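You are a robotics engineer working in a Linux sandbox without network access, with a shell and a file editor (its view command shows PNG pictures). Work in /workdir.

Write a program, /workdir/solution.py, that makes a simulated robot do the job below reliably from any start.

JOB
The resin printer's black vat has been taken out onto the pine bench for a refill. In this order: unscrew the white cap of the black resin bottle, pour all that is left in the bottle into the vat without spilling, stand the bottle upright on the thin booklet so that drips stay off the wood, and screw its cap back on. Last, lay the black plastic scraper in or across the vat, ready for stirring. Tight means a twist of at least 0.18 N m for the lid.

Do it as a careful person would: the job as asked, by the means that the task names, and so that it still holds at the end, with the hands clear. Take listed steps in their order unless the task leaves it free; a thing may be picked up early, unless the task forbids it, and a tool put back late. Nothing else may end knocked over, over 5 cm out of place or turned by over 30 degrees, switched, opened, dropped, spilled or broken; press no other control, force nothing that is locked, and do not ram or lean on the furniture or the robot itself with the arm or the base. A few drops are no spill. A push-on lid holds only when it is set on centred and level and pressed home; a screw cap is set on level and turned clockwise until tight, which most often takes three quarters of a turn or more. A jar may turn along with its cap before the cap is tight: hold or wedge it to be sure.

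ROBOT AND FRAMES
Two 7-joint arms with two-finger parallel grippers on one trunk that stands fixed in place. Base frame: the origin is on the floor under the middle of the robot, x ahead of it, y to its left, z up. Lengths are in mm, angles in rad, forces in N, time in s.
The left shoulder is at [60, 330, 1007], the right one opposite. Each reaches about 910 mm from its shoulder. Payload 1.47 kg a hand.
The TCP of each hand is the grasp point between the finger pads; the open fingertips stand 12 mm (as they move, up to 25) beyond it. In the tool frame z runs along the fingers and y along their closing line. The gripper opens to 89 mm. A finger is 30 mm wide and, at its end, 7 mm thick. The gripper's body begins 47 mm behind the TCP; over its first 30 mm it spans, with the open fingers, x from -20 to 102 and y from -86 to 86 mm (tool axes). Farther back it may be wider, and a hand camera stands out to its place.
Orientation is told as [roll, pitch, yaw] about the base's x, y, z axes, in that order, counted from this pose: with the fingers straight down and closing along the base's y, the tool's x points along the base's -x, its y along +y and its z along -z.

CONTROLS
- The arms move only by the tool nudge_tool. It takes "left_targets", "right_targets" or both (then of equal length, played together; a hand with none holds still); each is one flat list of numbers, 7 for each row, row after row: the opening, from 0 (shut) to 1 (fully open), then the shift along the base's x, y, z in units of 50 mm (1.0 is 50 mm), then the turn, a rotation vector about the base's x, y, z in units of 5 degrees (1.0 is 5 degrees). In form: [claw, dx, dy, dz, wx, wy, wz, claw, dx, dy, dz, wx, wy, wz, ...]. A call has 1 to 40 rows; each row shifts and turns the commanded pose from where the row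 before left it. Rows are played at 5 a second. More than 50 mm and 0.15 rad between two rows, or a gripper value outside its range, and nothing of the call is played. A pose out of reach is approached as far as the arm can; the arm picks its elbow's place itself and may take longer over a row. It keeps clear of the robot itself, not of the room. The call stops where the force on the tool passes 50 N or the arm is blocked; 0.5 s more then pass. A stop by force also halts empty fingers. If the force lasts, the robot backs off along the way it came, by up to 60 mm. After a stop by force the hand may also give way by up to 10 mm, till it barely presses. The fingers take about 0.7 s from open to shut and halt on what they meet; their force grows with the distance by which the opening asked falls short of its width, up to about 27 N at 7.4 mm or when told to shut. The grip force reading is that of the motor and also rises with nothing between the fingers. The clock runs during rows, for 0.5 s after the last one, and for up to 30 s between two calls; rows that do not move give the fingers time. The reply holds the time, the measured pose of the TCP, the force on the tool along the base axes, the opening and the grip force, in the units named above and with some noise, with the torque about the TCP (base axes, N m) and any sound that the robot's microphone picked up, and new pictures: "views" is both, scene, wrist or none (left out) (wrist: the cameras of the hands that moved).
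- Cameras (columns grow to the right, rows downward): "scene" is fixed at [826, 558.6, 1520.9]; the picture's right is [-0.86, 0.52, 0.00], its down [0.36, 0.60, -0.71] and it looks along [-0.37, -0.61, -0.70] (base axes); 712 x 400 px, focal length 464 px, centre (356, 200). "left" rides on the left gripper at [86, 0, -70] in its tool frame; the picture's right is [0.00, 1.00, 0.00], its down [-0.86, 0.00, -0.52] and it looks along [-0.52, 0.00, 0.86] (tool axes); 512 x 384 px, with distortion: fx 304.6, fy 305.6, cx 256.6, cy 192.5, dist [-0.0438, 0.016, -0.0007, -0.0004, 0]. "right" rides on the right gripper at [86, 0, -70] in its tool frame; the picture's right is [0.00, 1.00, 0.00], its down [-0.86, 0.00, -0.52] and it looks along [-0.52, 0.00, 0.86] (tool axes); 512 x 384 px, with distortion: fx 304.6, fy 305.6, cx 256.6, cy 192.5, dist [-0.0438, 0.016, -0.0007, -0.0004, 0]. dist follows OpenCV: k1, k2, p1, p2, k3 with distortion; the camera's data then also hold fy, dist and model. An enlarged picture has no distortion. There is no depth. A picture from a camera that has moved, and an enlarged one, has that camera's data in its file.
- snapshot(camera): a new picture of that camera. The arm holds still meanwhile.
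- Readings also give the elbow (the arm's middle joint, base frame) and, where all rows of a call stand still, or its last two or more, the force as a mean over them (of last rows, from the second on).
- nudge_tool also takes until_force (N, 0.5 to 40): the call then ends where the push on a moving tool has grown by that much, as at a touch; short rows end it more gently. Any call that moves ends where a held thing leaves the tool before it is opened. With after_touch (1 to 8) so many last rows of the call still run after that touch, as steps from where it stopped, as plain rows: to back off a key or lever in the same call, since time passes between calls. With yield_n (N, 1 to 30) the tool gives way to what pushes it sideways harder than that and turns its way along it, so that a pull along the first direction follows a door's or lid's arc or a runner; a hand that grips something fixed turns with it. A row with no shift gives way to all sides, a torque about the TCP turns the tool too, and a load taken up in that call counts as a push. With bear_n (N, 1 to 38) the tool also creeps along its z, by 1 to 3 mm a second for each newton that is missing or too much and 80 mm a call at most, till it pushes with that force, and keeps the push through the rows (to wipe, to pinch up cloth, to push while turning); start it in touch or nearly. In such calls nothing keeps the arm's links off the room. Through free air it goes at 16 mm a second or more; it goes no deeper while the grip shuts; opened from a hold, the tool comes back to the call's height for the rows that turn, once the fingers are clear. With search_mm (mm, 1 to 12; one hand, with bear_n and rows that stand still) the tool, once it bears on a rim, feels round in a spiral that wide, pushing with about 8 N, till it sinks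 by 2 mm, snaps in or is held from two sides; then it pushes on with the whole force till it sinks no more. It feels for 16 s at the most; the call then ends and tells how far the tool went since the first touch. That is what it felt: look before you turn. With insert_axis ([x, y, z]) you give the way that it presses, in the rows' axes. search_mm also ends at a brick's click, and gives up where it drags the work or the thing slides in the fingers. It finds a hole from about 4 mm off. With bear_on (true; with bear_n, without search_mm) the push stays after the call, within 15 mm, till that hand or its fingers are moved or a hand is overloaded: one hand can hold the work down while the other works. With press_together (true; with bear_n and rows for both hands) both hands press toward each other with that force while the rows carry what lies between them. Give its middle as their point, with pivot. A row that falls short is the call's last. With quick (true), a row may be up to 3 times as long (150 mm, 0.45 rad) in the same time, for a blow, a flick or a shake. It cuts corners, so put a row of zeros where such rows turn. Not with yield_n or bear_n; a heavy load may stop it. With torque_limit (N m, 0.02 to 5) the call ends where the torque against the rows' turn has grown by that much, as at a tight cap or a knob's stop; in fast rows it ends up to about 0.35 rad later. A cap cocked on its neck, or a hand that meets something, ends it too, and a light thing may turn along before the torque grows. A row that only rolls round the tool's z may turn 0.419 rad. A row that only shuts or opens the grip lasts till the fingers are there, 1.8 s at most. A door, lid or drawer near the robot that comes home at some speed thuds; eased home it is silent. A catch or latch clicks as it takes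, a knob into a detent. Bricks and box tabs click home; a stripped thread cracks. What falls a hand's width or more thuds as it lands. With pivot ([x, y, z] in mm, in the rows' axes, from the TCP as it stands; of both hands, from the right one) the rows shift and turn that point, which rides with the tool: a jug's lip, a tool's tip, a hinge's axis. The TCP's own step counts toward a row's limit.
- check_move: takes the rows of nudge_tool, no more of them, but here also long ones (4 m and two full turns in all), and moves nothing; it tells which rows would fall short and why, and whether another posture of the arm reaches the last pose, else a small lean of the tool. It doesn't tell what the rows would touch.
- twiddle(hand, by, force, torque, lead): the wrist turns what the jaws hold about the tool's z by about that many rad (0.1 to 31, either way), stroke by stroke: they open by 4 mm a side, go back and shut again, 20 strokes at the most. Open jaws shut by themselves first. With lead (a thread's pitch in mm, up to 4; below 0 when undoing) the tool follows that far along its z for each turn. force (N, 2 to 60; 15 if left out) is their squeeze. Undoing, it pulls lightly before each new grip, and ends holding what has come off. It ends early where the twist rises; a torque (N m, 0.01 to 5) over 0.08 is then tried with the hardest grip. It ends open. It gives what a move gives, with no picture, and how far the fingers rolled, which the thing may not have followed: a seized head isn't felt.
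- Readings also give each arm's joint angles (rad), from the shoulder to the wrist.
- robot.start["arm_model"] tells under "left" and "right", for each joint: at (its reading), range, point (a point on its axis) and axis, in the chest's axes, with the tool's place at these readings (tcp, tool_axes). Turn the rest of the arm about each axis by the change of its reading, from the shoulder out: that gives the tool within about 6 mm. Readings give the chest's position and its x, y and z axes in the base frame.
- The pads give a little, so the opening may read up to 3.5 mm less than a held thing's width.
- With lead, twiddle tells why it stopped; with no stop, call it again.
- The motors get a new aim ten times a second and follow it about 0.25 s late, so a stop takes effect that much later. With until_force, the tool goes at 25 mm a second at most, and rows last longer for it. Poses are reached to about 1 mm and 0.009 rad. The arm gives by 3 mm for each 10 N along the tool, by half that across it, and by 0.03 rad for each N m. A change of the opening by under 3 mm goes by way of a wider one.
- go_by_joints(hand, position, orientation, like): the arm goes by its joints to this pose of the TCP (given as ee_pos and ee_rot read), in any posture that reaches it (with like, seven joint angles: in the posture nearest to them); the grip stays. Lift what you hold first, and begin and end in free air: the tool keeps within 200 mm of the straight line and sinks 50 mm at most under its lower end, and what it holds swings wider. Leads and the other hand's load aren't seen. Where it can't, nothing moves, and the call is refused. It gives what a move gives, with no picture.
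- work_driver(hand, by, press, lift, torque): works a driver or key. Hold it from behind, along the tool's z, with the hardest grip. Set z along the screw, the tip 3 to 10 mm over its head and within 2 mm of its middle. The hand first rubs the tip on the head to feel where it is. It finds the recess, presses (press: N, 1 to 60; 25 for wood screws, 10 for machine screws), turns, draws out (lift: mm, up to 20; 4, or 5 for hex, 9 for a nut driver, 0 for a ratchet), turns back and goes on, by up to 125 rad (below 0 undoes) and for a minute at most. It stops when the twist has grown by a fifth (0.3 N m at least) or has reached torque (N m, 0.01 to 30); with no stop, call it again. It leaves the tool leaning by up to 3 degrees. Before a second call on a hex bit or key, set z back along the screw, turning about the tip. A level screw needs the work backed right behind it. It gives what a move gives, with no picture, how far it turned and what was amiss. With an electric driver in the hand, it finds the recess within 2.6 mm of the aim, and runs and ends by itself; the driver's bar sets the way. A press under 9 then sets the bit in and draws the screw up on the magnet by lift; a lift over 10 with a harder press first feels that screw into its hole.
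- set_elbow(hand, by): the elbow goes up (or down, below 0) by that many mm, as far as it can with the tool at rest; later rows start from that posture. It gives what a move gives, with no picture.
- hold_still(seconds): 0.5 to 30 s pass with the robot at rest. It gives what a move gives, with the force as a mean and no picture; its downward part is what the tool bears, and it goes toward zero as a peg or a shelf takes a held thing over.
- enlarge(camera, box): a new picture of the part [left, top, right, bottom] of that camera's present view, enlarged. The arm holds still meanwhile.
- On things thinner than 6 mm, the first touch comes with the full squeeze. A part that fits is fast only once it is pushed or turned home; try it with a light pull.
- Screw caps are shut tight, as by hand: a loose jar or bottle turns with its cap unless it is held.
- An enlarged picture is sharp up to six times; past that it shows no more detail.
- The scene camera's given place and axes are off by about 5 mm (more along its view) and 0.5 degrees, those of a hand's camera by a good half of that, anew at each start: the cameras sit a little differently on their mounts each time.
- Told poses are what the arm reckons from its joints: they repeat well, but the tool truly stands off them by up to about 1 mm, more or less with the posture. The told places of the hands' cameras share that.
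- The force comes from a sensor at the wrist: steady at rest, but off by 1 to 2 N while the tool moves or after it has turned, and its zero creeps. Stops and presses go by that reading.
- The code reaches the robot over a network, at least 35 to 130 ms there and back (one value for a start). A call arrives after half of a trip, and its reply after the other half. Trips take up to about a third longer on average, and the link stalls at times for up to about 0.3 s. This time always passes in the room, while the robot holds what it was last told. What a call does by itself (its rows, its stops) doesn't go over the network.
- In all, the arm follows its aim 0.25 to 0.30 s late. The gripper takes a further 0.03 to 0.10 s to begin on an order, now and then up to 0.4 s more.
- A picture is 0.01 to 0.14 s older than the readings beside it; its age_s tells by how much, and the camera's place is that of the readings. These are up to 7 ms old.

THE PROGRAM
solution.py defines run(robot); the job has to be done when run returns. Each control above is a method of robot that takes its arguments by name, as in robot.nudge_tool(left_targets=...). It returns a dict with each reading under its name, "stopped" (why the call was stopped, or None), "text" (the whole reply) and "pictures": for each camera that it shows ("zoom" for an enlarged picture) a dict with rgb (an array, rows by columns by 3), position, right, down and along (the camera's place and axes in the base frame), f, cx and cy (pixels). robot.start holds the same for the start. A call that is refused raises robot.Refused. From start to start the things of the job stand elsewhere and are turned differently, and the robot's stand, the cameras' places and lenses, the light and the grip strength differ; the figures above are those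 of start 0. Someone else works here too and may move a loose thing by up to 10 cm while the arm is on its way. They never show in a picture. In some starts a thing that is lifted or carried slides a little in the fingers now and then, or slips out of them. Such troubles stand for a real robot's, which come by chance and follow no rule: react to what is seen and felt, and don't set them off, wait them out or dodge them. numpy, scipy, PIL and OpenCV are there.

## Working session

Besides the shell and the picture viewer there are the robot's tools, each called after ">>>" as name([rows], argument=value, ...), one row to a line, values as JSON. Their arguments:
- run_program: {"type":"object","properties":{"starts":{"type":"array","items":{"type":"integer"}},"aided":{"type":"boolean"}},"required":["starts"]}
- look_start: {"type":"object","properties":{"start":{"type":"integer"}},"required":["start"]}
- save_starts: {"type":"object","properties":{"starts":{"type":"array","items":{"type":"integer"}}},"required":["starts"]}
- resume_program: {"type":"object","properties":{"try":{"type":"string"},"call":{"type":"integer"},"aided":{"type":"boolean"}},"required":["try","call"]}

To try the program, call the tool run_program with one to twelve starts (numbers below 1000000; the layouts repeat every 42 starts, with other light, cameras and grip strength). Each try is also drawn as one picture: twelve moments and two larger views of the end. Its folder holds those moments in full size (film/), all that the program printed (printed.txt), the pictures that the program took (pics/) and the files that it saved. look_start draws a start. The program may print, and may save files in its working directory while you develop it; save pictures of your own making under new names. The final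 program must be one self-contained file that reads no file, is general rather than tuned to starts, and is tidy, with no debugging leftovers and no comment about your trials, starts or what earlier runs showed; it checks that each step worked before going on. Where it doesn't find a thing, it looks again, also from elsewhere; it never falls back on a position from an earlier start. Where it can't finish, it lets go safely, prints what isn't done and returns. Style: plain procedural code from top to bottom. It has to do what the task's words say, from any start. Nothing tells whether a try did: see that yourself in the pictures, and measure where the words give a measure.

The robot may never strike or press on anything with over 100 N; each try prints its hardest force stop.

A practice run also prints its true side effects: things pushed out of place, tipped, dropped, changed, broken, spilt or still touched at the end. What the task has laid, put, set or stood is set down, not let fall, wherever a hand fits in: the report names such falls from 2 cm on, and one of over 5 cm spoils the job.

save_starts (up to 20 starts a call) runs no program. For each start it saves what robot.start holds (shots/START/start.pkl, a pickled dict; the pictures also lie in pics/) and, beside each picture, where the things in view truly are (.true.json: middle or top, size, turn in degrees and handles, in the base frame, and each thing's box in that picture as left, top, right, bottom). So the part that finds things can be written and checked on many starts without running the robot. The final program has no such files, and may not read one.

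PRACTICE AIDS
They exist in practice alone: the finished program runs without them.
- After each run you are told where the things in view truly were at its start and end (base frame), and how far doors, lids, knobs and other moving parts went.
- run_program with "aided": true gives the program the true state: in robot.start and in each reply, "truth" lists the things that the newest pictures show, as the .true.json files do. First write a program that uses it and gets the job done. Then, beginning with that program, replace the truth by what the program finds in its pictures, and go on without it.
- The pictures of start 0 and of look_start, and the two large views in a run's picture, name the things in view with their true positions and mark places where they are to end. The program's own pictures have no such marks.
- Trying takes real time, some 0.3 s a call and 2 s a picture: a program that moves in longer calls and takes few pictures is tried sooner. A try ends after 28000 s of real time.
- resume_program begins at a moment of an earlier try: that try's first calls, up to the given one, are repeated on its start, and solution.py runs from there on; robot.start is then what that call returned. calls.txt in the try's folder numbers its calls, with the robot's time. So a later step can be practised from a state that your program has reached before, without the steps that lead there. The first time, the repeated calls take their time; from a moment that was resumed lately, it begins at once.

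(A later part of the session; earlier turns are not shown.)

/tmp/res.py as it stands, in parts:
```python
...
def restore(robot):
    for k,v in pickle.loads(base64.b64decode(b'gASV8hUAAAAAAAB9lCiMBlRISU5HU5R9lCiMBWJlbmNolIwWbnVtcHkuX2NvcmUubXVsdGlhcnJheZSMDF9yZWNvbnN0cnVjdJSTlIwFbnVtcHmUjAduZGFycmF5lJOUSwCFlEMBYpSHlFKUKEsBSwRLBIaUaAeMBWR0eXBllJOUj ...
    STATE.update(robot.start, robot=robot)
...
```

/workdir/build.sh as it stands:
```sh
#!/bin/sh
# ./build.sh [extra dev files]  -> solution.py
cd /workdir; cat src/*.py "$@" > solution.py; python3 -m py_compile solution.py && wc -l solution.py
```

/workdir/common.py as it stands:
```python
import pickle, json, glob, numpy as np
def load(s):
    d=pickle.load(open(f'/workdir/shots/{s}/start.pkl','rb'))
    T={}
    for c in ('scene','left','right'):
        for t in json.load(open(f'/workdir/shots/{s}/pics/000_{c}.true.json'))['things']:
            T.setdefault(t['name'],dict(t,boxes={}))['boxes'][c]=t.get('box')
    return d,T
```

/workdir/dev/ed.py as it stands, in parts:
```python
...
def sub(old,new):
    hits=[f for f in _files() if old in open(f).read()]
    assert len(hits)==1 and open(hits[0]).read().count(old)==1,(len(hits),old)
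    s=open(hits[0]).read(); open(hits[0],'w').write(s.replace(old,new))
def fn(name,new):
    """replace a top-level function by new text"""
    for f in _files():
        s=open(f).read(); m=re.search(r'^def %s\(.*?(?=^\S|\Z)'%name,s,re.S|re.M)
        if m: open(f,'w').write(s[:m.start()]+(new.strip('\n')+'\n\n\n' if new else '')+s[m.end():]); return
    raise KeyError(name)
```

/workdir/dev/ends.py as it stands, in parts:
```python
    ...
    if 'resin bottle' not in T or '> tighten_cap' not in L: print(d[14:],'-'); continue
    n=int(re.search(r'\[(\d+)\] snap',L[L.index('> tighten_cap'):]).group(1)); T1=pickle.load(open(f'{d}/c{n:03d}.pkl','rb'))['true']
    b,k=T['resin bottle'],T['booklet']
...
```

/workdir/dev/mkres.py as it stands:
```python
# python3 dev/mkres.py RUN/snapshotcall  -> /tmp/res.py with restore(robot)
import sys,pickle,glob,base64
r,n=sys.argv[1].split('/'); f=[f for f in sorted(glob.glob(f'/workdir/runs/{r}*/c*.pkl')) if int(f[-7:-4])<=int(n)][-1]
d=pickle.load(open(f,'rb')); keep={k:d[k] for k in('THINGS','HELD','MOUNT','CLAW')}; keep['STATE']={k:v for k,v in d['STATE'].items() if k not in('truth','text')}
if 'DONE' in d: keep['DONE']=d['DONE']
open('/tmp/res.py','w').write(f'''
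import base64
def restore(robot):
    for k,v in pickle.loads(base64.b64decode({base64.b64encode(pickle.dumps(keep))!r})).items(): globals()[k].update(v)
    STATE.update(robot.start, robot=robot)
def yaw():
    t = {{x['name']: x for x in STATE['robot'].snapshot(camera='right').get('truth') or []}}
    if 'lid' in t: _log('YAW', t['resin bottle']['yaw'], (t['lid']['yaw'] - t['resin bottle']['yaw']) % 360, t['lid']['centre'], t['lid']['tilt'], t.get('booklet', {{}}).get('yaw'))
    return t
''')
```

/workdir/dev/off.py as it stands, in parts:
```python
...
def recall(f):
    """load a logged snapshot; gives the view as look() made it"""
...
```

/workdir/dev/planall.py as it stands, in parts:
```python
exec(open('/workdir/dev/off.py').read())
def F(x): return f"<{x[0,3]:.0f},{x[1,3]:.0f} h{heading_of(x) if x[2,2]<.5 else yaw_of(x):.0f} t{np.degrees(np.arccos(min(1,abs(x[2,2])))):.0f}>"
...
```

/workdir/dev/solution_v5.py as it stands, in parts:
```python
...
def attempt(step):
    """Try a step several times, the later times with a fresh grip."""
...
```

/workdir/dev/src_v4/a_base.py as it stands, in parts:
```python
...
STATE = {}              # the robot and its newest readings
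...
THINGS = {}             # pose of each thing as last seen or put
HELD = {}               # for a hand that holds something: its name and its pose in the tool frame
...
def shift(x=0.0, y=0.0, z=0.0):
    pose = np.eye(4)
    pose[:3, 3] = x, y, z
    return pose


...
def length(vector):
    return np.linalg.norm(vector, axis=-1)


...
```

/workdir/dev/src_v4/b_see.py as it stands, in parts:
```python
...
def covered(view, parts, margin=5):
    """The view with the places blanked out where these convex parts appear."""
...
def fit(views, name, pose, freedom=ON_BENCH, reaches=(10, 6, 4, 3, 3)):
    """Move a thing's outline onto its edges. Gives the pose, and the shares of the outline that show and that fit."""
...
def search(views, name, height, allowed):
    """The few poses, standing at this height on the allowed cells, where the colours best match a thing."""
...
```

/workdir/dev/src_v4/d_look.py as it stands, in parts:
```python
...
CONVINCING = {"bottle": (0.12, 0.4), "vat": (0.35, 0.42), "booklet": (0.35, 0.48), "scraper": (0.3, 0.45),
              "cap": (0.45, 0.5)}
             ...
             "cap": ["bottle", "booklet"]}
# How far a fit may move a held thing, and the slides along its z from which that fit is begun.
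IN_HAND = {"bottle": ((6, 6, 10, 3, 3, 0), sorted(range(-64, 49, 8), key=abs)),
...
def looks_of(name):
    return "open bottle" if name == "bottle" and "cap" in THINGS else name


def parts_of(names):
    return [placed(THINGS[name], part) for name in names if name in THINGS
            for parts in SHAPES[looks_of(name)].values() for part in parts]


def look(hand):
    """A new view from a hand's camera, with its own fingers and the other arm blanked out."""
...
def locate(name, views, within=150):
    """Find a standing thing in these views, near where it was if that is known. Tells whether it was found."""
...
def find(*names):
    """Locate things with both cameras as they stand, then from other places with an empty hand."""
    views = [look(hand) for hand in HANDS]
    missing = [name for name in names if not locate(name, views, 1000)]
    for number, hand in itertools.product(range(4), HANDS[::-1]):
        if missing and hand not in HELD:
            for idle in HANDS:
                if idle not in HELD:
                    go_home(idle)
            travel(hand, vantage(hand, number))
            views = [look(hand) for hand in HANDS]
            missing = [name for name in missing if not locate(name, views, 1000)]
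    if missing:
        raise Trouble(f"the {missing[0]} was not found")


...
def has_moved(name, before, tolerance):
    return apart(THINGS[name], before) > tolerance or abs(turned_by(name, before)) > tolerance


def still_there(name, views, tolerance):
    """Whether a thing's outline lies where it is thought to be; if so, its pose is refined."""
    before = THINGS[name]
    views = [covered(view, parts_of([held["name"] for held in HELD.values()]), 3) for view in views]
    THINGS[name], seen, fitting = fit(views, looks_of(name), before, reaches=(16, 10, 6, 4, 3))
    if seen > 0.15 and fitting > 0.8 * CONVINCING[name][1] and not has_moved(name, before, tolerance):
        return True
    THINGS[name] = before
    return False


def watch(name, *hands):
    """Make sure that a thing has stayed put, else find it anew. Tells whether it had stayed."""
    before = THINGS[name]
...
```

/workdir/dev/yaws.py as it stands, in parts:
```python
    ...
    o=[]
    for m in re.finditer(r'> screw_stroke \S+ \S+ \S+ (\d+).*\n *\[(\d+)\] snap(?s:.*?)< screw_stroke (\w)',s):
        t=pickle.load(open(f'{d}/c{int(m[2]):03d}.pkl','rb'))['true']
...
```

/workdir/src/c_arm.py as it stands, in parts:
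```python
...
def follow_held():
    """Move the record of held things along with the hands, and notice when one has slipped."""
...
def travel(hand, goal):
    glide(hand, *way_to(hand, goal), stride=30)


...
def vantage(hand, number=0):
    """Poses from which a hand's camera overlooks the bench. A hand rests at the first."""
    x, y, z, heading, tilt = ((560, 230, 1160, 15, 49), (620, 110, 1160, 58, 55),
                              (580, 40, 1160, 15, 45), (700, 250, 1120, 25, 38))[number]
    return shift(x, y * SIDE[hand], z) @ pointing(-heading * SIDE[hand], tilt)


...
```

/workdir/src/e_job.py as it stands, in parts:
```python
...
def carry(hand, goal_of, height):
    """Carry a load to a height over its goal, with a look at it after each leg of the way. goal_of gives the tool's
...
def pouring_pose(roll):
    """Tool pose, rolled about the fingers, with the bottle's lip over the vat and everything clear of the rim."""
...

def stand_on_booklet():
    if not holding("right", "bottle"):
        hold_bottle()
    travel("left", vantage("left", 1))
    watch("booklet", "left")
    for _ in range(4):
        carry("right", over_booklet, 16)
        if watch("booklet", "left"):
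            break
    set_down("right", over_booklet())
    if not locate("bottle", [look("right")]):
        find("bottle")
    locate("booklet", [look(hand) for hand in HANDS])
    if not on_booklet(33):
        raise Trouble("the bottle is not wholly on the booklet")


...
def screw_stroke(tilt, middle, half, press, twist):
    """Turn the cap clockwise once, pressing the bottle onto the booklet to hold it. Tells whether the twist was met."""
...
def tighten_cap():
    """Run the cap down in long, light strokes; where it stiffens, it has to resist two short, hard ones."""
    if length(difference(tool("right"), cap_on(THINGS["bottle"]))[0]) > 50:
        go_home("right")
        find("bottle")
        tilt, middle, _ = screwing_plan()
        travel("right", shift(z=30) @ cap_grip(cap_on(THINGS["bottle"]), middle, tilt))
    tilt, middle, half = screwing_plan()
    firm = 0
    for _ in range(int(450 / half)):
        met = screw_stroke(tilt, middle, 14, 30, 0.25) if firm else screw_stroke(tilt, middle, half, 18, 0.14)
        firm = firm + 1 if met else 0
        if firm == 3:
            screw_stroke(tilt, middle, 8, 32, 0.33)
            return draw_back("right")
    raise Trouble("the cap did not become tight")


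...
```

View /workdir/runs/037_start78/film.png

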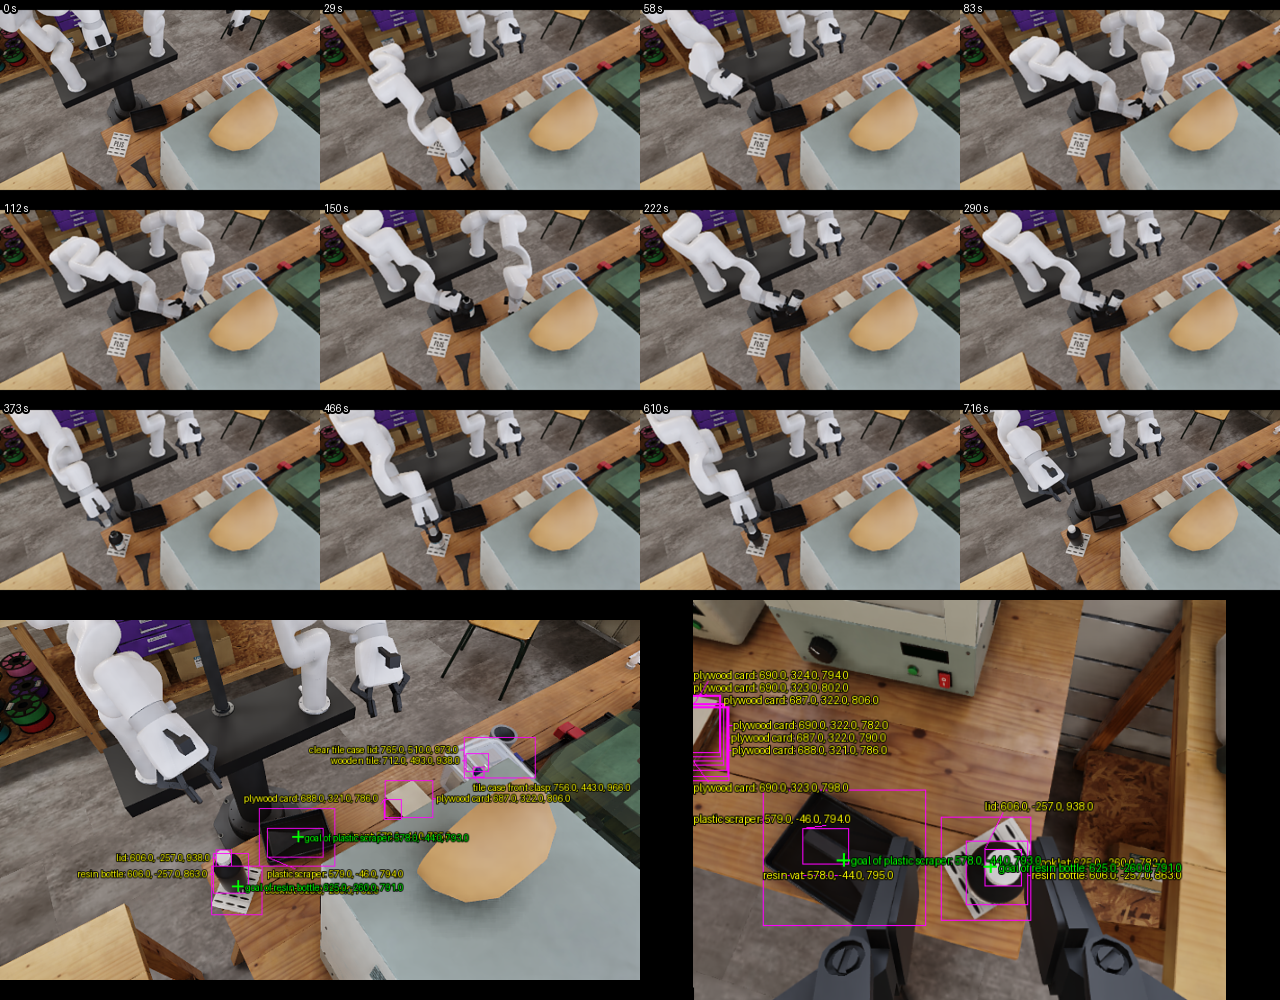

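```bash
cd /workdir; f=runs/038_start78/log.txt; n=$(grep -n "> tighten_cap" $f | head -1 | cut -d: -f1); sed -n "$n,\$p" $f | grep "screw_stroke" | tr -d '\n' | sed 's/  */ /g; s/screw_stroke//g' | cut -c1-900; echo; grep "< load" $f | tr -d '\n' | sed 's/  */ /g'; echo; cat dev/measure.py | head -40; cat dev/yaws.py
```

```text
 >  40 6.90 28 18 0.14 <  False >  40 6.90 28 18 0.14 <  False >  40 6.90 28 18 0.14 <  False >  40 6.90 28 18 0.14 <  False >  40 6.90 28 18 0.14 <  True >  40 6.90 14 30 0.25 <  True >  40 6.90 14 30 0.25 <  True >  40 6.90 8 32 0.33 <  False 

 < load 0.57 < load 1.33 < load 1.44 < load 0.84 < load 1.37 < load 1.23 < load 1.14 < load 0.11 < load 0.60 < load 0.77 < load 0.96 < load 1.19 < load 1.43 < load 1.42 

def measure():
    go_home('right'); find('bottle'); steady_bottle()
    cap, middle = cap_on(THINGS["bottle"]), heading_of(tool("right")); claw('left', 54)
    travel("left", hover("left", cap_grip(cap, middle - 40, 0), 45)); glide("left", cap_grip(cap, middle - 40, 0)); t0 = np.mean([call('hold_still',seconds=.5)['left_torque'][2] for _ in range(4)]); claw('left', 0); out = []
    for a in (1, 2, 3, 4, 6, 8, 12, 16, 20, 25, 32):
        play('left', line(tool('left'), cap_grip(cap, middle - 40 + a, 0), swing=1.5)); out.append(round(float(t0 - STATE['left_torque'][2]), 2))
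    print('UNDO', out); _log('UNDO', out)
import sys,glob,re,pickle
for d in sorted(sum([glob.glob(f'/workdir/runs/{a}*') for a in sys.argv[1:]],[])):
    try: s=open(d+'/log.txt').read(); s=s[s.index('> tighten_cap'):]
    except Exception: continue
    o=[]
    for m in re.finditer(r'> screw_stroke \S+ \S+ \S+ (\d+).*\n *\[(\d+)\] snap(?s:.*?)< screw_stroke (\w)',s):
        t=pickle.load(open(f'{d}/c{int(m[2]):03d}.pkl','rb'))['true']
        if not t: break
        hs=re.findall(r' h(-?\d+) t\d+> F.*w3\d',m[0]); o.append(f"{(t['lid']['yaw']-t['resin bottle']['yaw'])%360:.0f}/b{t['resin bottle']['yaw']:.0f} -{m[1]}{m[3]}{int(hs[0])-int(hs[-1])}->")
    t=pickle.load(open(sorted(glob.glob(d+'/c*.pkl'))[-1],'rb'))['true']
    if t: print(d[14:],' '.join(o),f"{(t['lid']['yaw']-t['resin bottle']['yaw'])%360:.0f}/b{t['resin bottle']['yaw']:.0f}")
```

```bash
cd /workdir && awk '$1>=175 && $1<=385 {d=$2-p; p=$2; if ($4=="snapshot") printf "\n[%s] ", $1; else printf "%.1f ", d} {p=$2}' runs/037_start78/calls.txt | cut -c1-120
```

```text
[175] 1.2 
[177] 1.3 
[179] 1.4 
[181] 1.2 
[183] 1.2 
[185] 1.6 
[187] 1.3 
[189] 21.2 
[191] 
[192] 3.1 1.4 2.8 1.6 1.6 1.4 
[199] 2.2 1.7 1.6 1.4 3.8 1.8 1.4 
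[207] 3.2 1.4 1.8 1.4 3.8 1.8 1.8 
[215] 3.3 1.6 1.8 1.4 3.8 1.8 1.6 
[223] 3.2 1.6 1.8 1.5 3.4 1.8 1.4 
[231] 3.2 1.6 1.8 3.3 1.4 
[237] 2.4 1.6 1.9 1.3 2.9 2.0 1.4 
[245] 2.6 1.4 1.8 1.4 0.9 1.4 
[252] 1.8 1.7 1.8 1.4 1.5 1.4 
[259] 1.6 1.6 1.9 1.3 2.9 2.0 1.4 
[267] 2.6 1.4 1.6 1.4 1.0 1.4 
[274] 1.8 1.6 2.0 1.4 3.1 1.4 
[281] 2.0 1.6 1.9 1.4 3.6 1.8 1.4 
[289] 2.8 1.4 1.6 1.4 1.0 1.4 
[296] 1.8 1.6 1.6 1.4 3.2 1.8 1.4 
[304] 2.8 1.7 1.6 1.4 1.6 1.5 
[311] 1.5 1.6 1.6 1.4 1.4 2.0 1.6 1.5 2.2 2.0 2.1 
[323] 
[324] 2.6 
[326] 2.6 1.6 1.8 1.4 0.9 1.5 
[333] 1.9 1.6 1.8 1.4 2.4 2.0 1.4 
[341] 2.7 1.6 1.8 1.4 0.9 1.4 
[348] 1.9 1.6 1.8 1.4 0.9 1.5 
[355] 1.4 1.4 1.8 1.4 3.1 1.4 
[362] 1.8 1.6 1.8 1.4 2.2 2.3 1.4 2.2 2.0 1.5 
[373] 
[374] 
[375] 
[376] 
[377] 
[378] 2.4 3.9 
[381] 1.8 
[383] 1.2 
[385] 
```

```bash
cd /workdir && cat > dev/twists.py <<'E'
import sys,glob,re,numpy as np
num=lambda s:np.array([float(x) for x in s.split(',')])
for d in sorted(sum([glob.glob(f'/workdir/runs/{a}*') for a in sys.argv[1:]],[])):
    try: s=open(d+'/log.txt').read(); s=s[s.index('> tighten_cap'):]
    except Exception: continue
    o=[]
    for m in re.finditer(r'> screw_stroke \S+ \S+ \S+ (\d+).*\n(?s:.*?)< screw_stroke (\w)',s):
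        b=re.search(r'True bottle <(\S+) ',m[0])
        if not b: continue
        b=num(b[1])
        rows=[(num(a),int(h),num(F),num(T)) for a,h,F,T in re.findall(r'nudg r <(\S+) h(-?\d+) t\d+> F\[(.*?)\] T\[(.*?)\] w3\d',m[0])]
        k=max(range(1,len(rows)),key=lambda i:rows[i-1][1]-rows[i][1])
        M=lambda r:(r[3]+np.cross(r[0]-b,r[2])/1000)[2]
        o.append(f"{m[1]}{m[2]}:{M(rows[k-1])-M(rows[0]):.2f}>{M(rows[k])-M(rows[0]):.2f}/{rows[k][2][2]-rows[0][2][2]:.0f}N".replace('0.','.'))
    print(d[14:].replace('_start','/'),' '.join(o[-6:]))
E
python3 dev/twists.py 029 030 035 038 | cut -c1-150
```

```text
029/25 30F:-.02>.03/32N 18F:-.02>.05/19N 18T:.01>-.03/1N 30T:.00>.05/2N 30T:.01>-.10/2N 32T:.01>.02/2N
029/42 18F:.01>.01/21N 18F:-.02>.06/20N 18T:-.03>-.01/0N 30T:.00>-.02/2N 30T:-.02>-.07/1N 32F:.00>.12/31N
029/43 18F:-.01>.03/21N 18F:.00>.06/22N 18T:-.01>-.08/2N 30T:-.05>.02/2N 30T:-.00>.00/2N 32F:.02>.06/29N
029/44 18F:.03>.06/21N 18F:-.03>.03/21N 18T:.02>-.09/1N 30T:.02>.04/2N 30T:.00>.01/17N 32F:-.05>.12/30N
029/45 30T:-.03>.03/2N 30F:-.01>.14/32N 18T:-.01>.02/2N 30T:-.00>-.00/2N 30T:.01>.08/3N 32F:-.00>.11/33N
029/46 18F:-.01>-.01/22N 18F:.02>.05/20N 18T:-.01>.05/2N 30T:.01>-.02/2N 30T:-.01>-.01/1N 32T:.01>.01/2N
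029/47 18F:.00>.02/22N 18F:.01>.04/21N 18T:.00>.02/1N 30T:.00>-.04/2N 30T:-.01>-.00/-0N 32T:.00>-.02/1N
029/48 18F:.02>.01/23N 18F:-.05>.01/21N 18T:-.01>-.06/1N 30T:.01>.01/1N 30T:.01>-.07/2N 32F:-.01>.21/30N
029/49 18F:.01>.09/21N 18F:.00>.06/19N 18T:-.00>-.01/1N 30T:.03>.03/2N 30T:-.03>-.00/2N 32F:-.00>.04/31N
029/50 18T:-.02>-.05/2N 30F:-.01>-.01/32N 18T:-.02>-.02/2N 30T:-.01>.01/1N 30T:.00>-.02/2N 32F:.01>.18/30N
029/51 18F:-.02>.04/21N 18F:.01>.01/21N 18T:.01>-.02/0N 30T:-.02>-.01/2N 30T:.01>-.00/1N 32F:-.01>.11/32N
030/54 18F:.02>-.01/21N 18F:.02>.05/24N 18T:.04>-.11/0N 30T:-.02>.02/1N 30T:-.06>.00/1N 32F:.00>.12/31N
030/55 18F:-.02>.00/21N 18F:.01>-.01/21N 18T:.00>-.08/1N 30T:-.02>.04/1N 30T:-.01>.01/1N 32F:-.01>.11/30N
030/56 18F:-.04>-.10/20N 18F:-.02>-.09/18N 18T:.02>-.03/1N 30T:.00>-.04/1N 30T:-.03>.02/1N 32F:.06>.18/31N
030/57 18T:.02>.12/0N 30F:.00>-.05/27N 18T:-.03>.02/0N 30T:-.02>-.06/3N 30T:-.02>.05/2N 32F:-.03>.08/29N
030/58 18F:.04>-.04/20N 18F:-.07>-.05/19N 18T:.00>-.05/2N 30T:-.01>.04/1N 30T:.00>-.06/3N 32F:.04>.11/31N
030/62 30T:-.00>-.03/2N 30F:-.00>.08/31N 18T:.02>-.01/1N 30T:-.01>-.03/2N 30T:-.02>.03/2N 32F:-.01>.17/33N
030/63 18F:-.02>-.03/20N 18F:.01>-.01/16N 18T:.00>.00/1N 30T:-.01>.01/1N 30T:.02>-.04/1N 32F:.00>-.01/2N
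030/65 18F:.01>-.01/18N 18F:.01>.02/19N 18T:-.00>.04/1N 30T:.02>-.01/2N 30T:.02>.07/1N 32F:.00>-.01/3N
030/66 18F:.00>.08/20N 18F:.01>.01/20N 18T:.05>.04/1N 30T:-.02>-.04/2N 30T:.05>-.01/1N 32F:.02>-.00/2N
030/68 18F:-.02>.05/21N 18F:-.00>.00/20N 18T:-.04>.00/1N 30T:-.01>.02/2N 30T:.03>.01/0N 32F:-.00>.10/30N
030/70 18F:-.01>-.01/18N 18F:-.00>-.03/18N 18T:-.02>-.03/1N 30T:.01>-.01/1N 30T:-.09>-.01/2N 32T:.00>-.06/1N
035/110 18T:.03>.09/2N 30F:.02>-.01/30N 18T:-.04>-.06/1N 30T:.02>-.02/1N 30T:-.02>-.03/2N 32T:-.00>.05/2N
035/33 18F:-.03>.03/21N 18F:-.02>.01/20N 18T:.01>.00/3N 30T:.01>.01/2N 30T:.03>.10/2N 32T:.02>.02/2N
035/52 30T:-.00>-.02/1N 30F:.04>-.03/1N 18T:.00>.08/1N 30T:.00>-.01/2N 30T:.04>.07/2N 32T:.00>.03/1N
035/53 30T:.04>.07/2N 30F:.02>.07/28N 18T:-.02>-.04/2N 30T:.01>.04/1N 30T:-.00>-.04/3N 32F:-.00>.12/30N
035/59 18F:-.02>-.03/20N 18F:-.01>.03/20N 18T:.00>-.03/0N 30T:.00>-.01/2N 30T:.01>.02/3N 32F:.00>.13/30N
035/60 18F:.04>.02/23N 18F:-.04>.02/20N 18T:.05>-.01/1N 30T:.01>.01/1N 30T:-.03>.03/2N 32F:-.01>.14/31N
035/61 18F:.01>.05/20N 18F:-.00>.06/20N 18T:.05>.05/1N 30T:.00>-.02/2N 30T:.01>.06/1N 32F:.02>.18/30N
035/64 18F:.01>.05/18N 18F:-.01>.01/17N 18T:.00>-.05/1N 30T:.00>-.02/2N 30T:-.01>-.02/1N 32T:-.03>-.02/2N
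035/69 18F:-.03>-.04/21N 18F:.02>.05/21N 18T:.04>.03/1N 30T:.01>-.04/1N 30T:-.01>-.01/21N 32F:-.00>.17/31N
035/71 18F:-.01>.04/17N 18F:-.00>.02/18N 18T:.00>.00/0N 30T:.00>.02/2N 30T:-.01>.00/1N 32F:.00>.00/2N
038/78 18F:-.01>.00/16N 18F:.01>.06/18N 18T:-.02>-.03/1N 30T:-.02>.00/2N 30T:.02>.00/1N 32F:.01>.22/28N
```

```bash
cd /workdir
grep -h "## MOVED" runs/0[23]*/log.txt | awk '{print $3,$4}' | sed 's/\[.*//' | sort | uniq -c; grep "## MOVED booklet\|## MOVED resin vat" runs/0[23]*/log.txt | sed 's/  */ /g' | cut -c1-140 | head -20; echo; grep -c "False booklet" runs/0[23]*/log.txt | grep -v ":0" | tr '\n' ' '; echo; grep -c "False vat" runs/0[23]*/log.txt | grep -v ":0" | tr '\n' ' '; cat dev/off.py; cat dev/ed.py
```

```text
      1 lid 
     15 plastic scraper
     11 resin bottle
      1 resin vat
runs/020_start10/log.txt: ## MOVED resin vat [670.0, 0.0, 795.0] [670.0, -20.0, 795.0] 0

runs/024_start20/log.txt:24 runs/024_start22/log.txt:1 runs/038_start90/log.txt:4 
runs/030_start66/log.txt:1 runs/035_start110/log.txt:1 import sys,time,pickle,glob; sys.path[:0]=['/workdir']
exec(''.join(open(f).read() for f in sorted(glob.glob('/workdir/src/*.py'))))
from common import load
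np.set_printoptions(suppress=True,precision=2,linewidth=200)
def toolof(d,h):
    T=shift(*d[h+'_ee_pos']); T[:3,:3]=Rotation.from_euler('xyz',d[h+'_ee_rot']).as_matrix()@np.diag([-1,1,-1.]); return T
CAM=shift(86,0,-70); CAM[:3,:3]=np.column_stack([[0,1,0],[-.8560,0,-.5170],[-.5170,0,.8560]])
def mount_of(pic):
    v=make_view(pic,np.eye(4)); t=v['pose']@inverse(CAM)
    p,seen,q=fit([v],'fingers',t,(3,3,4,.3,.3,.3),(20,12,6,4,3))
    return inverse(v['pose'])@t@inverse(p)@v['pose']
def overlay(v,items,size=380,pad=12):
    uv=np.vstack([project(v,outline(v,[placed(P,p) for p in parts])[0]) for n,P in items for c,parts in SHAPES[n].items()])
    lo=np.clip(uv.min(0)-pad,0,[500,370]).astype(int); hi=np.clip(uv.max(0)+pad,lo+10,[512,384]).astype(int); k=size/(hi-lo).max()
    im=v['lens']['rgb'][lo[1]:hi[1],lo[0]:hi[0],::-1]; im=(255*(im/255)**.7*(.6+.4*v['clear'][lo[1]:hi[1],lo[0]:hi[0],None])).astype(np.uint8)
    im=cv2.resize(im,None,fx=k,fy=k,interpolation=cv2.INTER_CUBIC)[:size,:size].copy()
    for u in (uv-lo+.5)*k-.5: cv2.circle(im,tuple(np.round(u).astype(int).tolist()),1,(0,255,0),-1)
    return np.pad(im,((0,size-im.shape[0]),(0,size-im.shape[1]),(0,0)))
def sheet(ims,cols=4,name='/tmp/m.png'):
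    ims=ims+[0*ims[0]]*(-len(ims)%cols); cv2.imwrite(name,np.vstack([np.hstack(ims[i:i+cols]) for i in range(0,len(ims),cols)]))
def recall(f):
    """load a logged snapshot; gives the view as look() made it"""
    if not f.endswith('.pkl'): r,n=f.split('/'); f=glob.glob(f'/workdir/runs/{r}*/c{int(n):03d}.pkl')[0]
    d=pickle.load(open(f,'rb')); d['pic']['rgb']=cv2.imdecode(d['pic']['rgb'],1)
    for k in('STATE','THINGS','HELD','MOUNT','CLAW'): globals()[k].clear(); globals()[k].update(d[k])
    if len(MOUNT)<2: MOUNT.update(pickle.load(open(sorted(glob.glob(f[:f.rindex('/')]+'/c*.pkl'))[-1],'rb'))['MOUNT'])
    class R:
        def snapshot(self,camera): return {'pictures':{camera:d['pic']}}
    STATE['robot']=R(); STATE['true']=d['true']; STATE['hand']=d['hand']; return look(d['hand'])
def classes(v):
    im=v['lens']['rgb'][...,::-1]; c=np.dstack([v['white'],v['dark'],v['wood']])*255*(.4+.6*v['clear'][...,None])
    return im,c.astype(np.uint8)
import re,glob
def _files(): return sorted(glob.glob('/workdir/src/*.py'))
def sub(old,new):
    hits=[f for f in _files() if old in open(f).read()]
    assert len(hits)==1 and open(hits[0]).read().count(old)==1,(len(hits),old)
    s=open(hits[0]).read(); open(hits[0],'w').write(s.replace(old,new))
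def fn(name,new):
    """replace a top-level function by new text"""
    for f in _files():
        s=open(f).read(); m=re.search(r'^def %s\(.*?(?=^\S|\Z)'%name,s,re.S|re.M)
        if m: open(f,'w').write(s[:m.start()]+(new.strip('\n')+'\n\n\n' if new else '')+s[m.end():]); return
    raise KeyError(name)
```

```bash
cd /workdir && cp -r src dev/src_v5 && python3 - <<'E'
import re,glob
rows={}
for f in sorted(glob.glob('/workdir/runs/0[23]*/log.txt')):
    s=open(f).read()
    for m in re.finditer(r'> locate (\w+) _( 1000)?\n *< search \((.*)\) *\S*\n((?: *< fit.*\n)*) *< (\w+)',s):
        sc=[float(x) for x in re.findall(r'\((\d\.\d+),<',m[3])]
        ft=[(float(x),float(y),float(se),float(q)) for x,y,se,q in re.findall(r'fit \(<(-?\d+),(-?\d+),.*?>,(\S+),(\S+)\)',m[4])]
        if not sc or len(sc)!=len(ft) or m[5]!='True': continue
        c=sorted([(a*b[3],a,b) for a,b in zip(sc,ft)],reverse=True)
        far=[k for k in c if abs(k[2][0]-c[0][2][0])+abs(k[2][1]-c[0][2][1])>150]
        rows.setdefault(m[1],[]).append((far[0][0]/c[0][0] if far else 0,f[14:-8],c[0][1:],far[0][1:] if far else None))
for n,r in rows.items():
    print(n,len(r))
    for x in sorted(r,key=lambda x:-x[0])[:4]: print('  ',round(x[0],2),*x[1:])
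E
```

```text
bottle 529
   0.36 024_start22 (0.32, (810.0, -162.0, 2.0, 0.58)) (0.39, (591.0, 164.0, 1.02, 0.17))
   0.26 035_start64 (0.38, (819.0, -159.0, 2.0, 0.59)) (0.37, (590.0, 167.0, 0.86, 0.16))
   0.22 030_start63 (0.39, (780.0, -145.0, 2.0, 0.73)) (0.44, (594.0, 165.0, 0.98, 0.14))
   0.21 029_start43 (0.42, (758.0, -155.0, 2.0, 0.66)) (0.35, (592.0, 164.0, 0.98, 0.17))
vat 221
   0 020_start10 (0.69, (668.0, 0.0, 4.0, 0.57)) None
   0 020_start11 (0.82, (620.0, 50.0, 3.7, 0.66)) None
   0 020_start11 (0.79, (618.0, 52.0, 1.87, 0.57)) None
   0 020_start11 (0.8, (618.0, 53.0, 1.74, 0.56)) None
booklet 209
   0.7 038_start90 (0.57, (640.0, -135.0, 0.59, 0.93)) (0.4, (711.0, 416.0, 0.66, 0.93))
   0.67 024_start20 (0.36, (718.0, 345.0, 1.29, 0.61)) (0.41, (644.0, -271.0, 2.0, 0.36))
   0.59 024_start20 (0.36, (717.0, 345.0, 1.27, 0.62)) (0.41, (644.0, -272.0, 2.0, 0.32))
   0.55 024_start20 (0.36, (717.0, 345.0, 1.26, 0.62)) (0.41, (642.0, -272.0, 2.0, 0.3))
scraper 252
   0.17 035_start69 (0.71, (725.0, -104.0, 4.0, 0.87)) (0.51, (559.0, 88.0, 3.88, 0.2))
   0 020_start10 (0.8, (901.0, -143.0, 4.0, 0.6)) None
   0 020_start10 (0.68, (902.0, -143.0, 0.68, 0.91)) None
   0 020_start10 (0.63, (800.0, -150.0, 0.67, 0.85)) None
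cap 172
   0.43 024_start18 (0.74, (624.0, 255.0, 2.0, 0.63)) (0.49, (623.0, 440.0, 1.0, 0.41))
   0.31 035_start64 (0.78, (606.0, 310.0, 1.31, 0.92)) (0.22, (574.0, -236.0, 0.3, 1.0))
   0.25 029_start45 (0.71, (679.0, 201.0, 1.0, 1.0)) (0.46, (629.0, 389.0, 1.0, 0.39))
   0.24 026_start20 (0.71, (673.0, 197.0, 1.0, 1.0)) (0.47, (627.0, 390.0, 1.07, 0.37))
```

```bash
cd /workdir && python3 dev/yaws.py 029 030 035 038 | grep "30F" | sed 's/_start/\//' | cut -c1-330
```

```text
029/25 269/b-49 -18T39-> 230/b-49 -30F27-> 203/b-50 -18F56-> 149/b-52 -18T19-> 128/b-50 -30F28-> 101/b-51 -18F56-> 47/b-53 -18T27-> 22/b-55 -30T14-> 10/b-57 -30T2-> 8/b-56 -32T7-> 5/b-60
029/45 271/b-114 -18F56-> 216/b-115 -18F56-> 162/b-117 -18F56-> 108/b-118 -18F56-> 53/b-119 -18T37-> 18/b-121 -30T10-> 10/b-124 -30F27-> 9/b-146 -18T7-> 8/b-152 -30T8-> 9/b-161 -30T8-> 9/b-169 -32F16-> 8/b176
029/50 268/b89 -18F55-> 215/b87 -18T25-> 189/b88 -30F27-> 161/b88 -18F56-> 108/b85 -18T12-> 93/b88 -30F29-> 65/b87 -18T51-> 15/b86 -30T4-> 10/b87 -30T3-> 7/b87 -32F16-> 6/b73
030/56 272/b29 -18T14-> 255/b32 -30F28-> 228/b31 -18F56-> 173/b30 -18F56-> 119/b28 -18F55-> 65/b27 -18F56-> 18/b18 -18T1-> 17/b17 -30T8-> 10/b16 -30T10-> 10/b7 -32F15-> 8/b-7
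030/57 269/b90 -18F56-> 215/b88 -18F56-> 160/b87 -18F56-> 106/b85 -18T50-> 55/b85 -30F28-> 28/b84 -18T9-> 20/b84 -30T14-> 8/b81 -30T9-> 7/b74 -32F15-> 7/b59
030/62 283/b-170 -18F56-> 228/b-171 -18F56-> 174/b-173 -18F56-> 119/b-173 -18F56-> 65/b-175 -18T39-> 29/b-178 -30T21-> 20/b170 -30F27-> 19/b149 -18T3-> 19/b146 -30T8-> 19/b138 -30T10-> 19/b128 -32F16-> 19/b112
030/66 276/b75 -18T34-> 242/b75 -30F28-> 215/b74 -18F56-> 161/b72 -18F56-> 107/b70 -18F55-> 53/b68 -18T27-> 27/b68 -30T10-> 18/b67 -30T16-> 16/b53 -32F16-> 13/b40
035/110 272/b-34 -18T13-> 257/b-32 -30F28-> 229/b-32 -18T32-> 197/b-32 -30F28-> 170/b-33 -18T22-> 148/b-33 -30F28-> 121/b-34 -18T40-> 80/b-33 -30F28-> 52/b-34 -18T27-> 24/b-33 -30T10-> 15/b-34 -30T6-> 10/b-35 -32T9-> 9/b-43
035/52 273/b165 -18F56-> 219/b163 -18F56-> 165/b161 -18F56-> 111/b159 -18F56-> 57/b157 -18T32-> 24/b158 -30T9-> 16/b157 -30F27-> 11/b134 -18T1-> 12/b132 -30T2-> 11/b130 -30T2-> 11/b128 -32T7-> 12/b121
035/53 273/b73 -18F56-> 219/b71 -18F56-> 164/b70 -18F56-> 109/b69 -18F56-> 55/b67 -18T38-> 19/b65 -30F28-> 12/b44 -18T1-> 12/b43 -30T4-> 11/b40 -30F28-> 11/b13 -18T1-> 12/b11 -30T10-> 11/b2 -30T9-> 11/b-7 -32F16-> 11/b-22
```

```bash
cd /workdir && python3 - <<'E'
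exec(open('/workdir/dev/ed.py').read())
sub('''# How far a fit may move a held thing,''','''# How far from its last place a missing thing is looked for: what the hands never carry cannot have gone far.
STRAYING = {"bottle": 1000, "vat": 220, "booklet": 220, "scraper": 1000, "cap": 1000}
# How far a fit may move a held thing,''')
sub('for name in names if not locate(name, views, 1000)]','for name in names if not locate(name, views, STRAYING[name])]')
sub('for name in missing if not locate(name, views, 1000)]','for name in missing if not locate(name, views, STRAYING[name])]')
fn('still_there','''
def still_there(name, views, tolerance):
    """Whether a thing's outline lies where it is thought to be; if so, its pose is refined. Edges farther off, which
    may be those of a printed pattern, are tried only if the near ones do not fit almost all round."""
    before = THINGS[name]
    views = [covered(view, parts_of([held["name"] for held in HELD.values()]), 3) for view in views]
    for reaches, least in (((4, 3, 3), 0.85), ((16, 10, 6, 4, 3), 0.8 * CONVINCING[name][1])):
        THINGS[name], seen, fitting = fit(views, looks_of(name), before, reaches=reaches)
        if seen > 0.15 and fitting > least and not has_moved(name, before, tolerance):
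            return True
    THINGS[name] = before
    return False
''')
sub('''    firm = 0
    for _ in range(int(450 / half)):
        met = screw_stroke(tilt, middle, 14, 30, 0.25) if firm else screw_stroke(tilt, middle, half, 18, 0.14)
        firm = firm + 1 if met else 0
        if firm == 3:
''','''    stiff, resisted = False, 0
    for twist in np.repeat((0.25, 0.21), int(225 / half)).tolist():
        if stiff or resisted:
            stiff = screw_stroke(tilt, middle, 14, 30, twist)
            resisted += stiff
        else:
            stiff = screw_stroke(tilt, middle, half, 18, 0.14)
        if resisted == 2:
''')
sub('''def stand_on_booklet():
''','''def booklet_has_stayed():
    """Look for the booklet beside the held bottle. If it is not there, take the bottle out of the way and find it."""
    before = THINGS["booklet"]
    if still_there("booklet", [look("left")], 9):
        THINGS["booklet"] = before
        return True
    carry("right", lambda: pouring_pose(0), 0)
    find("booklet")
    return False


def stand_on_booklet():
''')
sub('''    travel("left", vantage("left", 1))
    watch("booklet", "left")
    for _ in range(4):
        carry("right", over_booklet, 16)
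        if watch("booklet", "left"):
            break
''','''    for looks_left in (2, 1, 0):
        travel("left", vantage("left", 1))
        carry("right", over_booklet, 16)
        if not looks_left or booklet_has_stayed():
            break
''')
E
cat > dev/stillall.py <<'E'
exec(open('/workdir/dev/off.py').read())
import re,multiprocessing as mp
cv2.setNumThreads(1)
N={'bottle': 'resin bottle', 'vat': 'resin vat', 'booklet': 'booklet', 'scraper': 'plastic scraper', 'cap': 'lid'}
jobs=[]
for d in sorted(sum([glob.glob(f'/workdir/runs/{a}*') for a in sys.argv[1:]],[])):
    s=open(d+'/log.txt').read()
    for m in re.finditer(r'((?: *\[\d+\] snap \w+\n)+) *> still_there (\w+) \S+ (\d+)',re.sub(r' *## MOVED.*\n','',s)):
        jobs.append((d,[int(x) for x in re.findall(r'\d+',m[1])],m[2],int(m[3])))
def one(j):
    d,ns,name,tol=j
    views=[recall(f'{d}/c{n:03d}.pkl') for n in ns]; before=THINGS[name]
    t=STATE['true'].get(N[name])
    err=lambda p: length(p[:2,3]-t['centre'][:2]) if t else np.nan
    vs=[covered(view, parts_of([held["name"] for held in HELD.values()]), 3) for view in views]
    THINGS[name],seen,q=fit(vs,looks_of(name),before,reaches=(16,10,6,4,3)); old=seen>.15 and q>.8*CONVINCING[name][1] and not has_moved(name,before,tol); eo=err(THINGS[name])
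    THINGS[name]=before; new=still_there(name,views,tol)
    return name,d[14:],ns,bool(old),new,err(before),eo,err(THINGS[name])
with mp.Pool(4) as p: R=p.map(one,jobs,8)
for n in N:
    r=[x for x in R if x[0]==n]; ok=np.array([x[5:] for x in r if x[3] and x[4]])
    print(n,len(r),'mean',np.nanmean(ok,0),'max',np.nanmax(ok,0))
    for x in r:
        if x[3]!=x[4] or (n=='booklet' and not x[4]): print('   ',x[1:5],np.array(x[5:]))
E
OMP_NUM_THREADS=1 timeout 560 python3 dev/stillall.py 029 030 035 038 2>&1 | tail -30
```

```text
bottle 567 mean [1.79 1.22 1.22] max [10.62  9.04  9.04]
vat 130 mean [1.86 3.09 3.09] max [5.48 6.67 6.66]
booklet 70 mean [1.62 2.42 2.42] max [4.26 5.33 5.33]
    ('038_start90', [125], False, True) [ 0.85 13.53  1.06]
    ('038_start90', [134], False, False) [13.55  0.75 13.55]
    ('038_start90', [139], False, False) [615.61 615.61 615.61]
    ('038_start90', [144], False, False) [615.61 615.61 615.61]
scraper 249 mean [1.02 0.97 0.98] max [4.2 4.2 4.2]
cap 165 mean [0.99 1.   1.  ] max [2.58 2.48 2.47]
```

```bash
cd /workdir && python3 - <<'E'
exec(open('/workdir/dev/ed.py').read())
fn('booklet_has_stayed','')
sub('''def stand_on_booklet():
''','''def stand_on_booklet():
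    """If the booklet does not show under the hovering bottle, that goes back over the vat to clear the view."""
''')
sub('''        travel("left", vantage("left", 1))
        carry("right", over_booklet, 16)
        if not looks_left or booklet_has_stayed():
            break
''','''        travel("left", vantage("left", 1))
        watch("booklet", "left")
        carry("right", over_booklet, 16)
        if not looks_left or still_there("booklet", [look("left")], 9):
            break
        carry("right", lambda: pouring_pose(0), 0)
''')
E
diff -r dev/src_v5 src
# test 1: the retreat branch, by making the check under the hovering bottle fail once
python3 dev/mkres.py 038_start90/122 && grep -n "\[12[1-4]\]" runs/038_start90/log.txt | cut -c1-80
cat > /tmp/x.py <<'E'

def run(robot):
    restore(robot); follow_held()
    real, n = still_there, []
    def fake(name, views, tol):
        n.append(name)
        if n.count('booklet') == 2 and name == 'booklet':
            THINGS['booklet'] = shift(30, -40) @ THINGS['booklet']; return False
        return real(name, views, tol)
    globals()['still_there'] = fake
    print([attempt(s) for s in (stand_on_booklet, seat_cap, tighten_cap, check_bottle, scraper_into_vat, check_bottle)])
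E
./build.sh dev/hook.py /tmp/res.py /tmp/x.py
```

```text
diff -r dev/src_v5/d_look.py src/d_look.py
8a9,10
> # How far from its last place a missing thing is looked for: what the hands never carry cannot have gone far.
> STRAYING = {"bottle": 1000, "vat": 220, "booklet": 220, "scraper": 1000, "cap": 1000}
73c75
<     missing = [name for name in names if not locate(name, views, 1000)]
---
>     missing = [name for name in names if not locate(name, views, STRAYING[name])]
81c83
<             missing = [name for name in missing if not locate(name, views, 1000)]
---
>             missing = [name for name in missing if not locate(name, views, STRAYING[name])]
97c99,100
<     """Whether a thing's outline lies where it is thought to be; if so, its pose is refined."""
---
>     """Whether a thing's outline lies where it is thought to be; if so, its pose is refined. Edges farther off, which
>     may be those of a printed pattern, are tried only if the near ones do not fit almost all round."""
100,102c103,106
<     THINGS[name], seen, fitting = fit(views, looks_of(name), before, reaches=(16, 10, 6, 4, 3))
<     if seen > 0.15 and fitting > 0.8 * CONVINCING[name][1] and not has_moved(name, before, tolerance):
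<         return True
---
>     for reaches, least in (((4, 3, 3), 0.85), ((16, 10, 6, 4, 3), 0.8 * CONVINCING[name][1])):
>         THINGS[name], seen, fitting = fit(views, looks_of(name), before, reaches=reaches)
>         if seen > 0.15 and fitting > least and not has_moved(name, before, tolerance):
>             return True
diff -r dev/src_v5/e_job.py src/e_job.py
369a370
>     """If the booklet does not show under the hovering bottle, that goes back over the vat to clear the view."""
372,374c373,375
<     travel("left", vantage("left", 1))
<     watch("booklet", "left")
<     for _ in range(4):
---
>     for looks_left in (2, 1, 0):
>         travel("left", vantage("left", 1))
>         watch("booklet", "left")
376c377
<         if watch("booklet", "left"):
---
>         if not looks_left or still_there("booklet", [look("left")], 9):
377a379
>         carry("right", lambda: pouring_pose(0), 0)
539,543c541,548
<     firm = 0
<     for _ in range(int(450 / half)):
<         met = screw_stroke(tilt, middle, 14, 30, 0.25) if firm else screw_stroke(tilt, middle, half, 18, 0.14)
<         firm = firm + 1 if met else 0
<         if firm == 3:
---
>     stiff, resisted = False, 0
>     for twist in np.repeat((0.25, 0.21), int(225 / half)).tolist():
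>         if stiff or resisted:
>             stiff = screw_stroke(tilt, middle, 14, 30, twist)
>             resisted += stiff
>         else:
>             stiff = screw_stroke(tilt, middle, half, 18, 0.14)
>         if resisted == 2:
316: [121] t236 nudg r <571,93,914 h43 t80> F[-0.1, -0.3, -0.6] T[0.01, 0.01, -0
318:  [122] snap right
321: [123] t240 nudg r <608,57,914 h52 t81> F[0.1, 0.1, -0.3] T[-0.01, 0.01, 0.0
324:  [124] t242 nudg l <620,110,1160 h-58 t55> F[1.26, -0.84, 0.83] T[0.12, 0.1
1662 solution.py
```

>>> resume_program(try="038_start90", call=123, aided=true)

```text
start 90: the program ran to its end; ended at 565 s after 186 calls; force stops 0; side effects: none; picture: runs/039_start90/film.png
truly, at the start (base frame, mm): resin bottle middle [611.0, 252.0, 859.0], turned 156.0 degrees; resin vat middle [620.0, 50.0, 795.0], turned 90.0 degrees; booklet middle [645.0, -147.0, 782.0], turned -159.0 degrees; plastic scraper middle [860.0, -19.0, 786.0], turned 40.0 degrees; lid middle [611.0, 252.0, 933.0], turned 156.0 degrees
truly, at the end (base frame, mm): resin bottle middle [631.0, -135.0, 863.0], turned 98.0 degrees; resin vat middle [620.0, 50.0, 795.0], turned 90.0 degrees; booklet middle [641.0, -147.0, 782.0], turned -160.0 degrees; plastic scraper middle [619.0, 49.0, 793.0], turned 91.0 degrees; lid middle [631.0, -135.0, 938.0], turned 101.0 degrees; plywood card middle [737.0, 372.0, 806.0], turned 1.0 degrees; plywood card middle [740.0, 373.0, 802.0], turned 1.0 degrees; plywood card middle [740.0, 373.0, 798.0], turned -1.0 degrees; wash and cure station door middle [951.0, 52.0, 1127.0], turned to 0.0 degrees (shut 0.0, open 110.0); plywood card middle [740.0, 374.0, 794.0], turned 0.0 degrees; plywood card middle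 [737.0, 372.0, 790.0], turned -1.0 degrees; plywood card middle [738.0, 371.0, 786.0], turned 0.0 degrees; plywood card middle [740.0, 372.0, 782.0], turned 1.0 degrees
truly, parts that move: wash and cure station door turns from 0 (shut) to 110 (open) degrees: 0 at the start, 0 to 0 on the way, 0 at the end; wash and cure station start button slides from 0 (shut) to 3 (open) mm: -0 at the start, -0 to -0 on the way, -0 at the end; wash and cure station power switch turns from -7 (shut) to 7 (open) degrees: -7 at the start, -7 to -7 on the way, -7 at the end; wash and cure station mode dial turns from 0 (shut) to 70 (open) degrees: -0 at the start, -0 to -0 on the way, -0 at the end; resin printer print button slides from 0 (shut) to 3 (open) mm: -0 at the start, -0 to -0 on the way, -0 at the end
[True, True, True, True, True, True]
```

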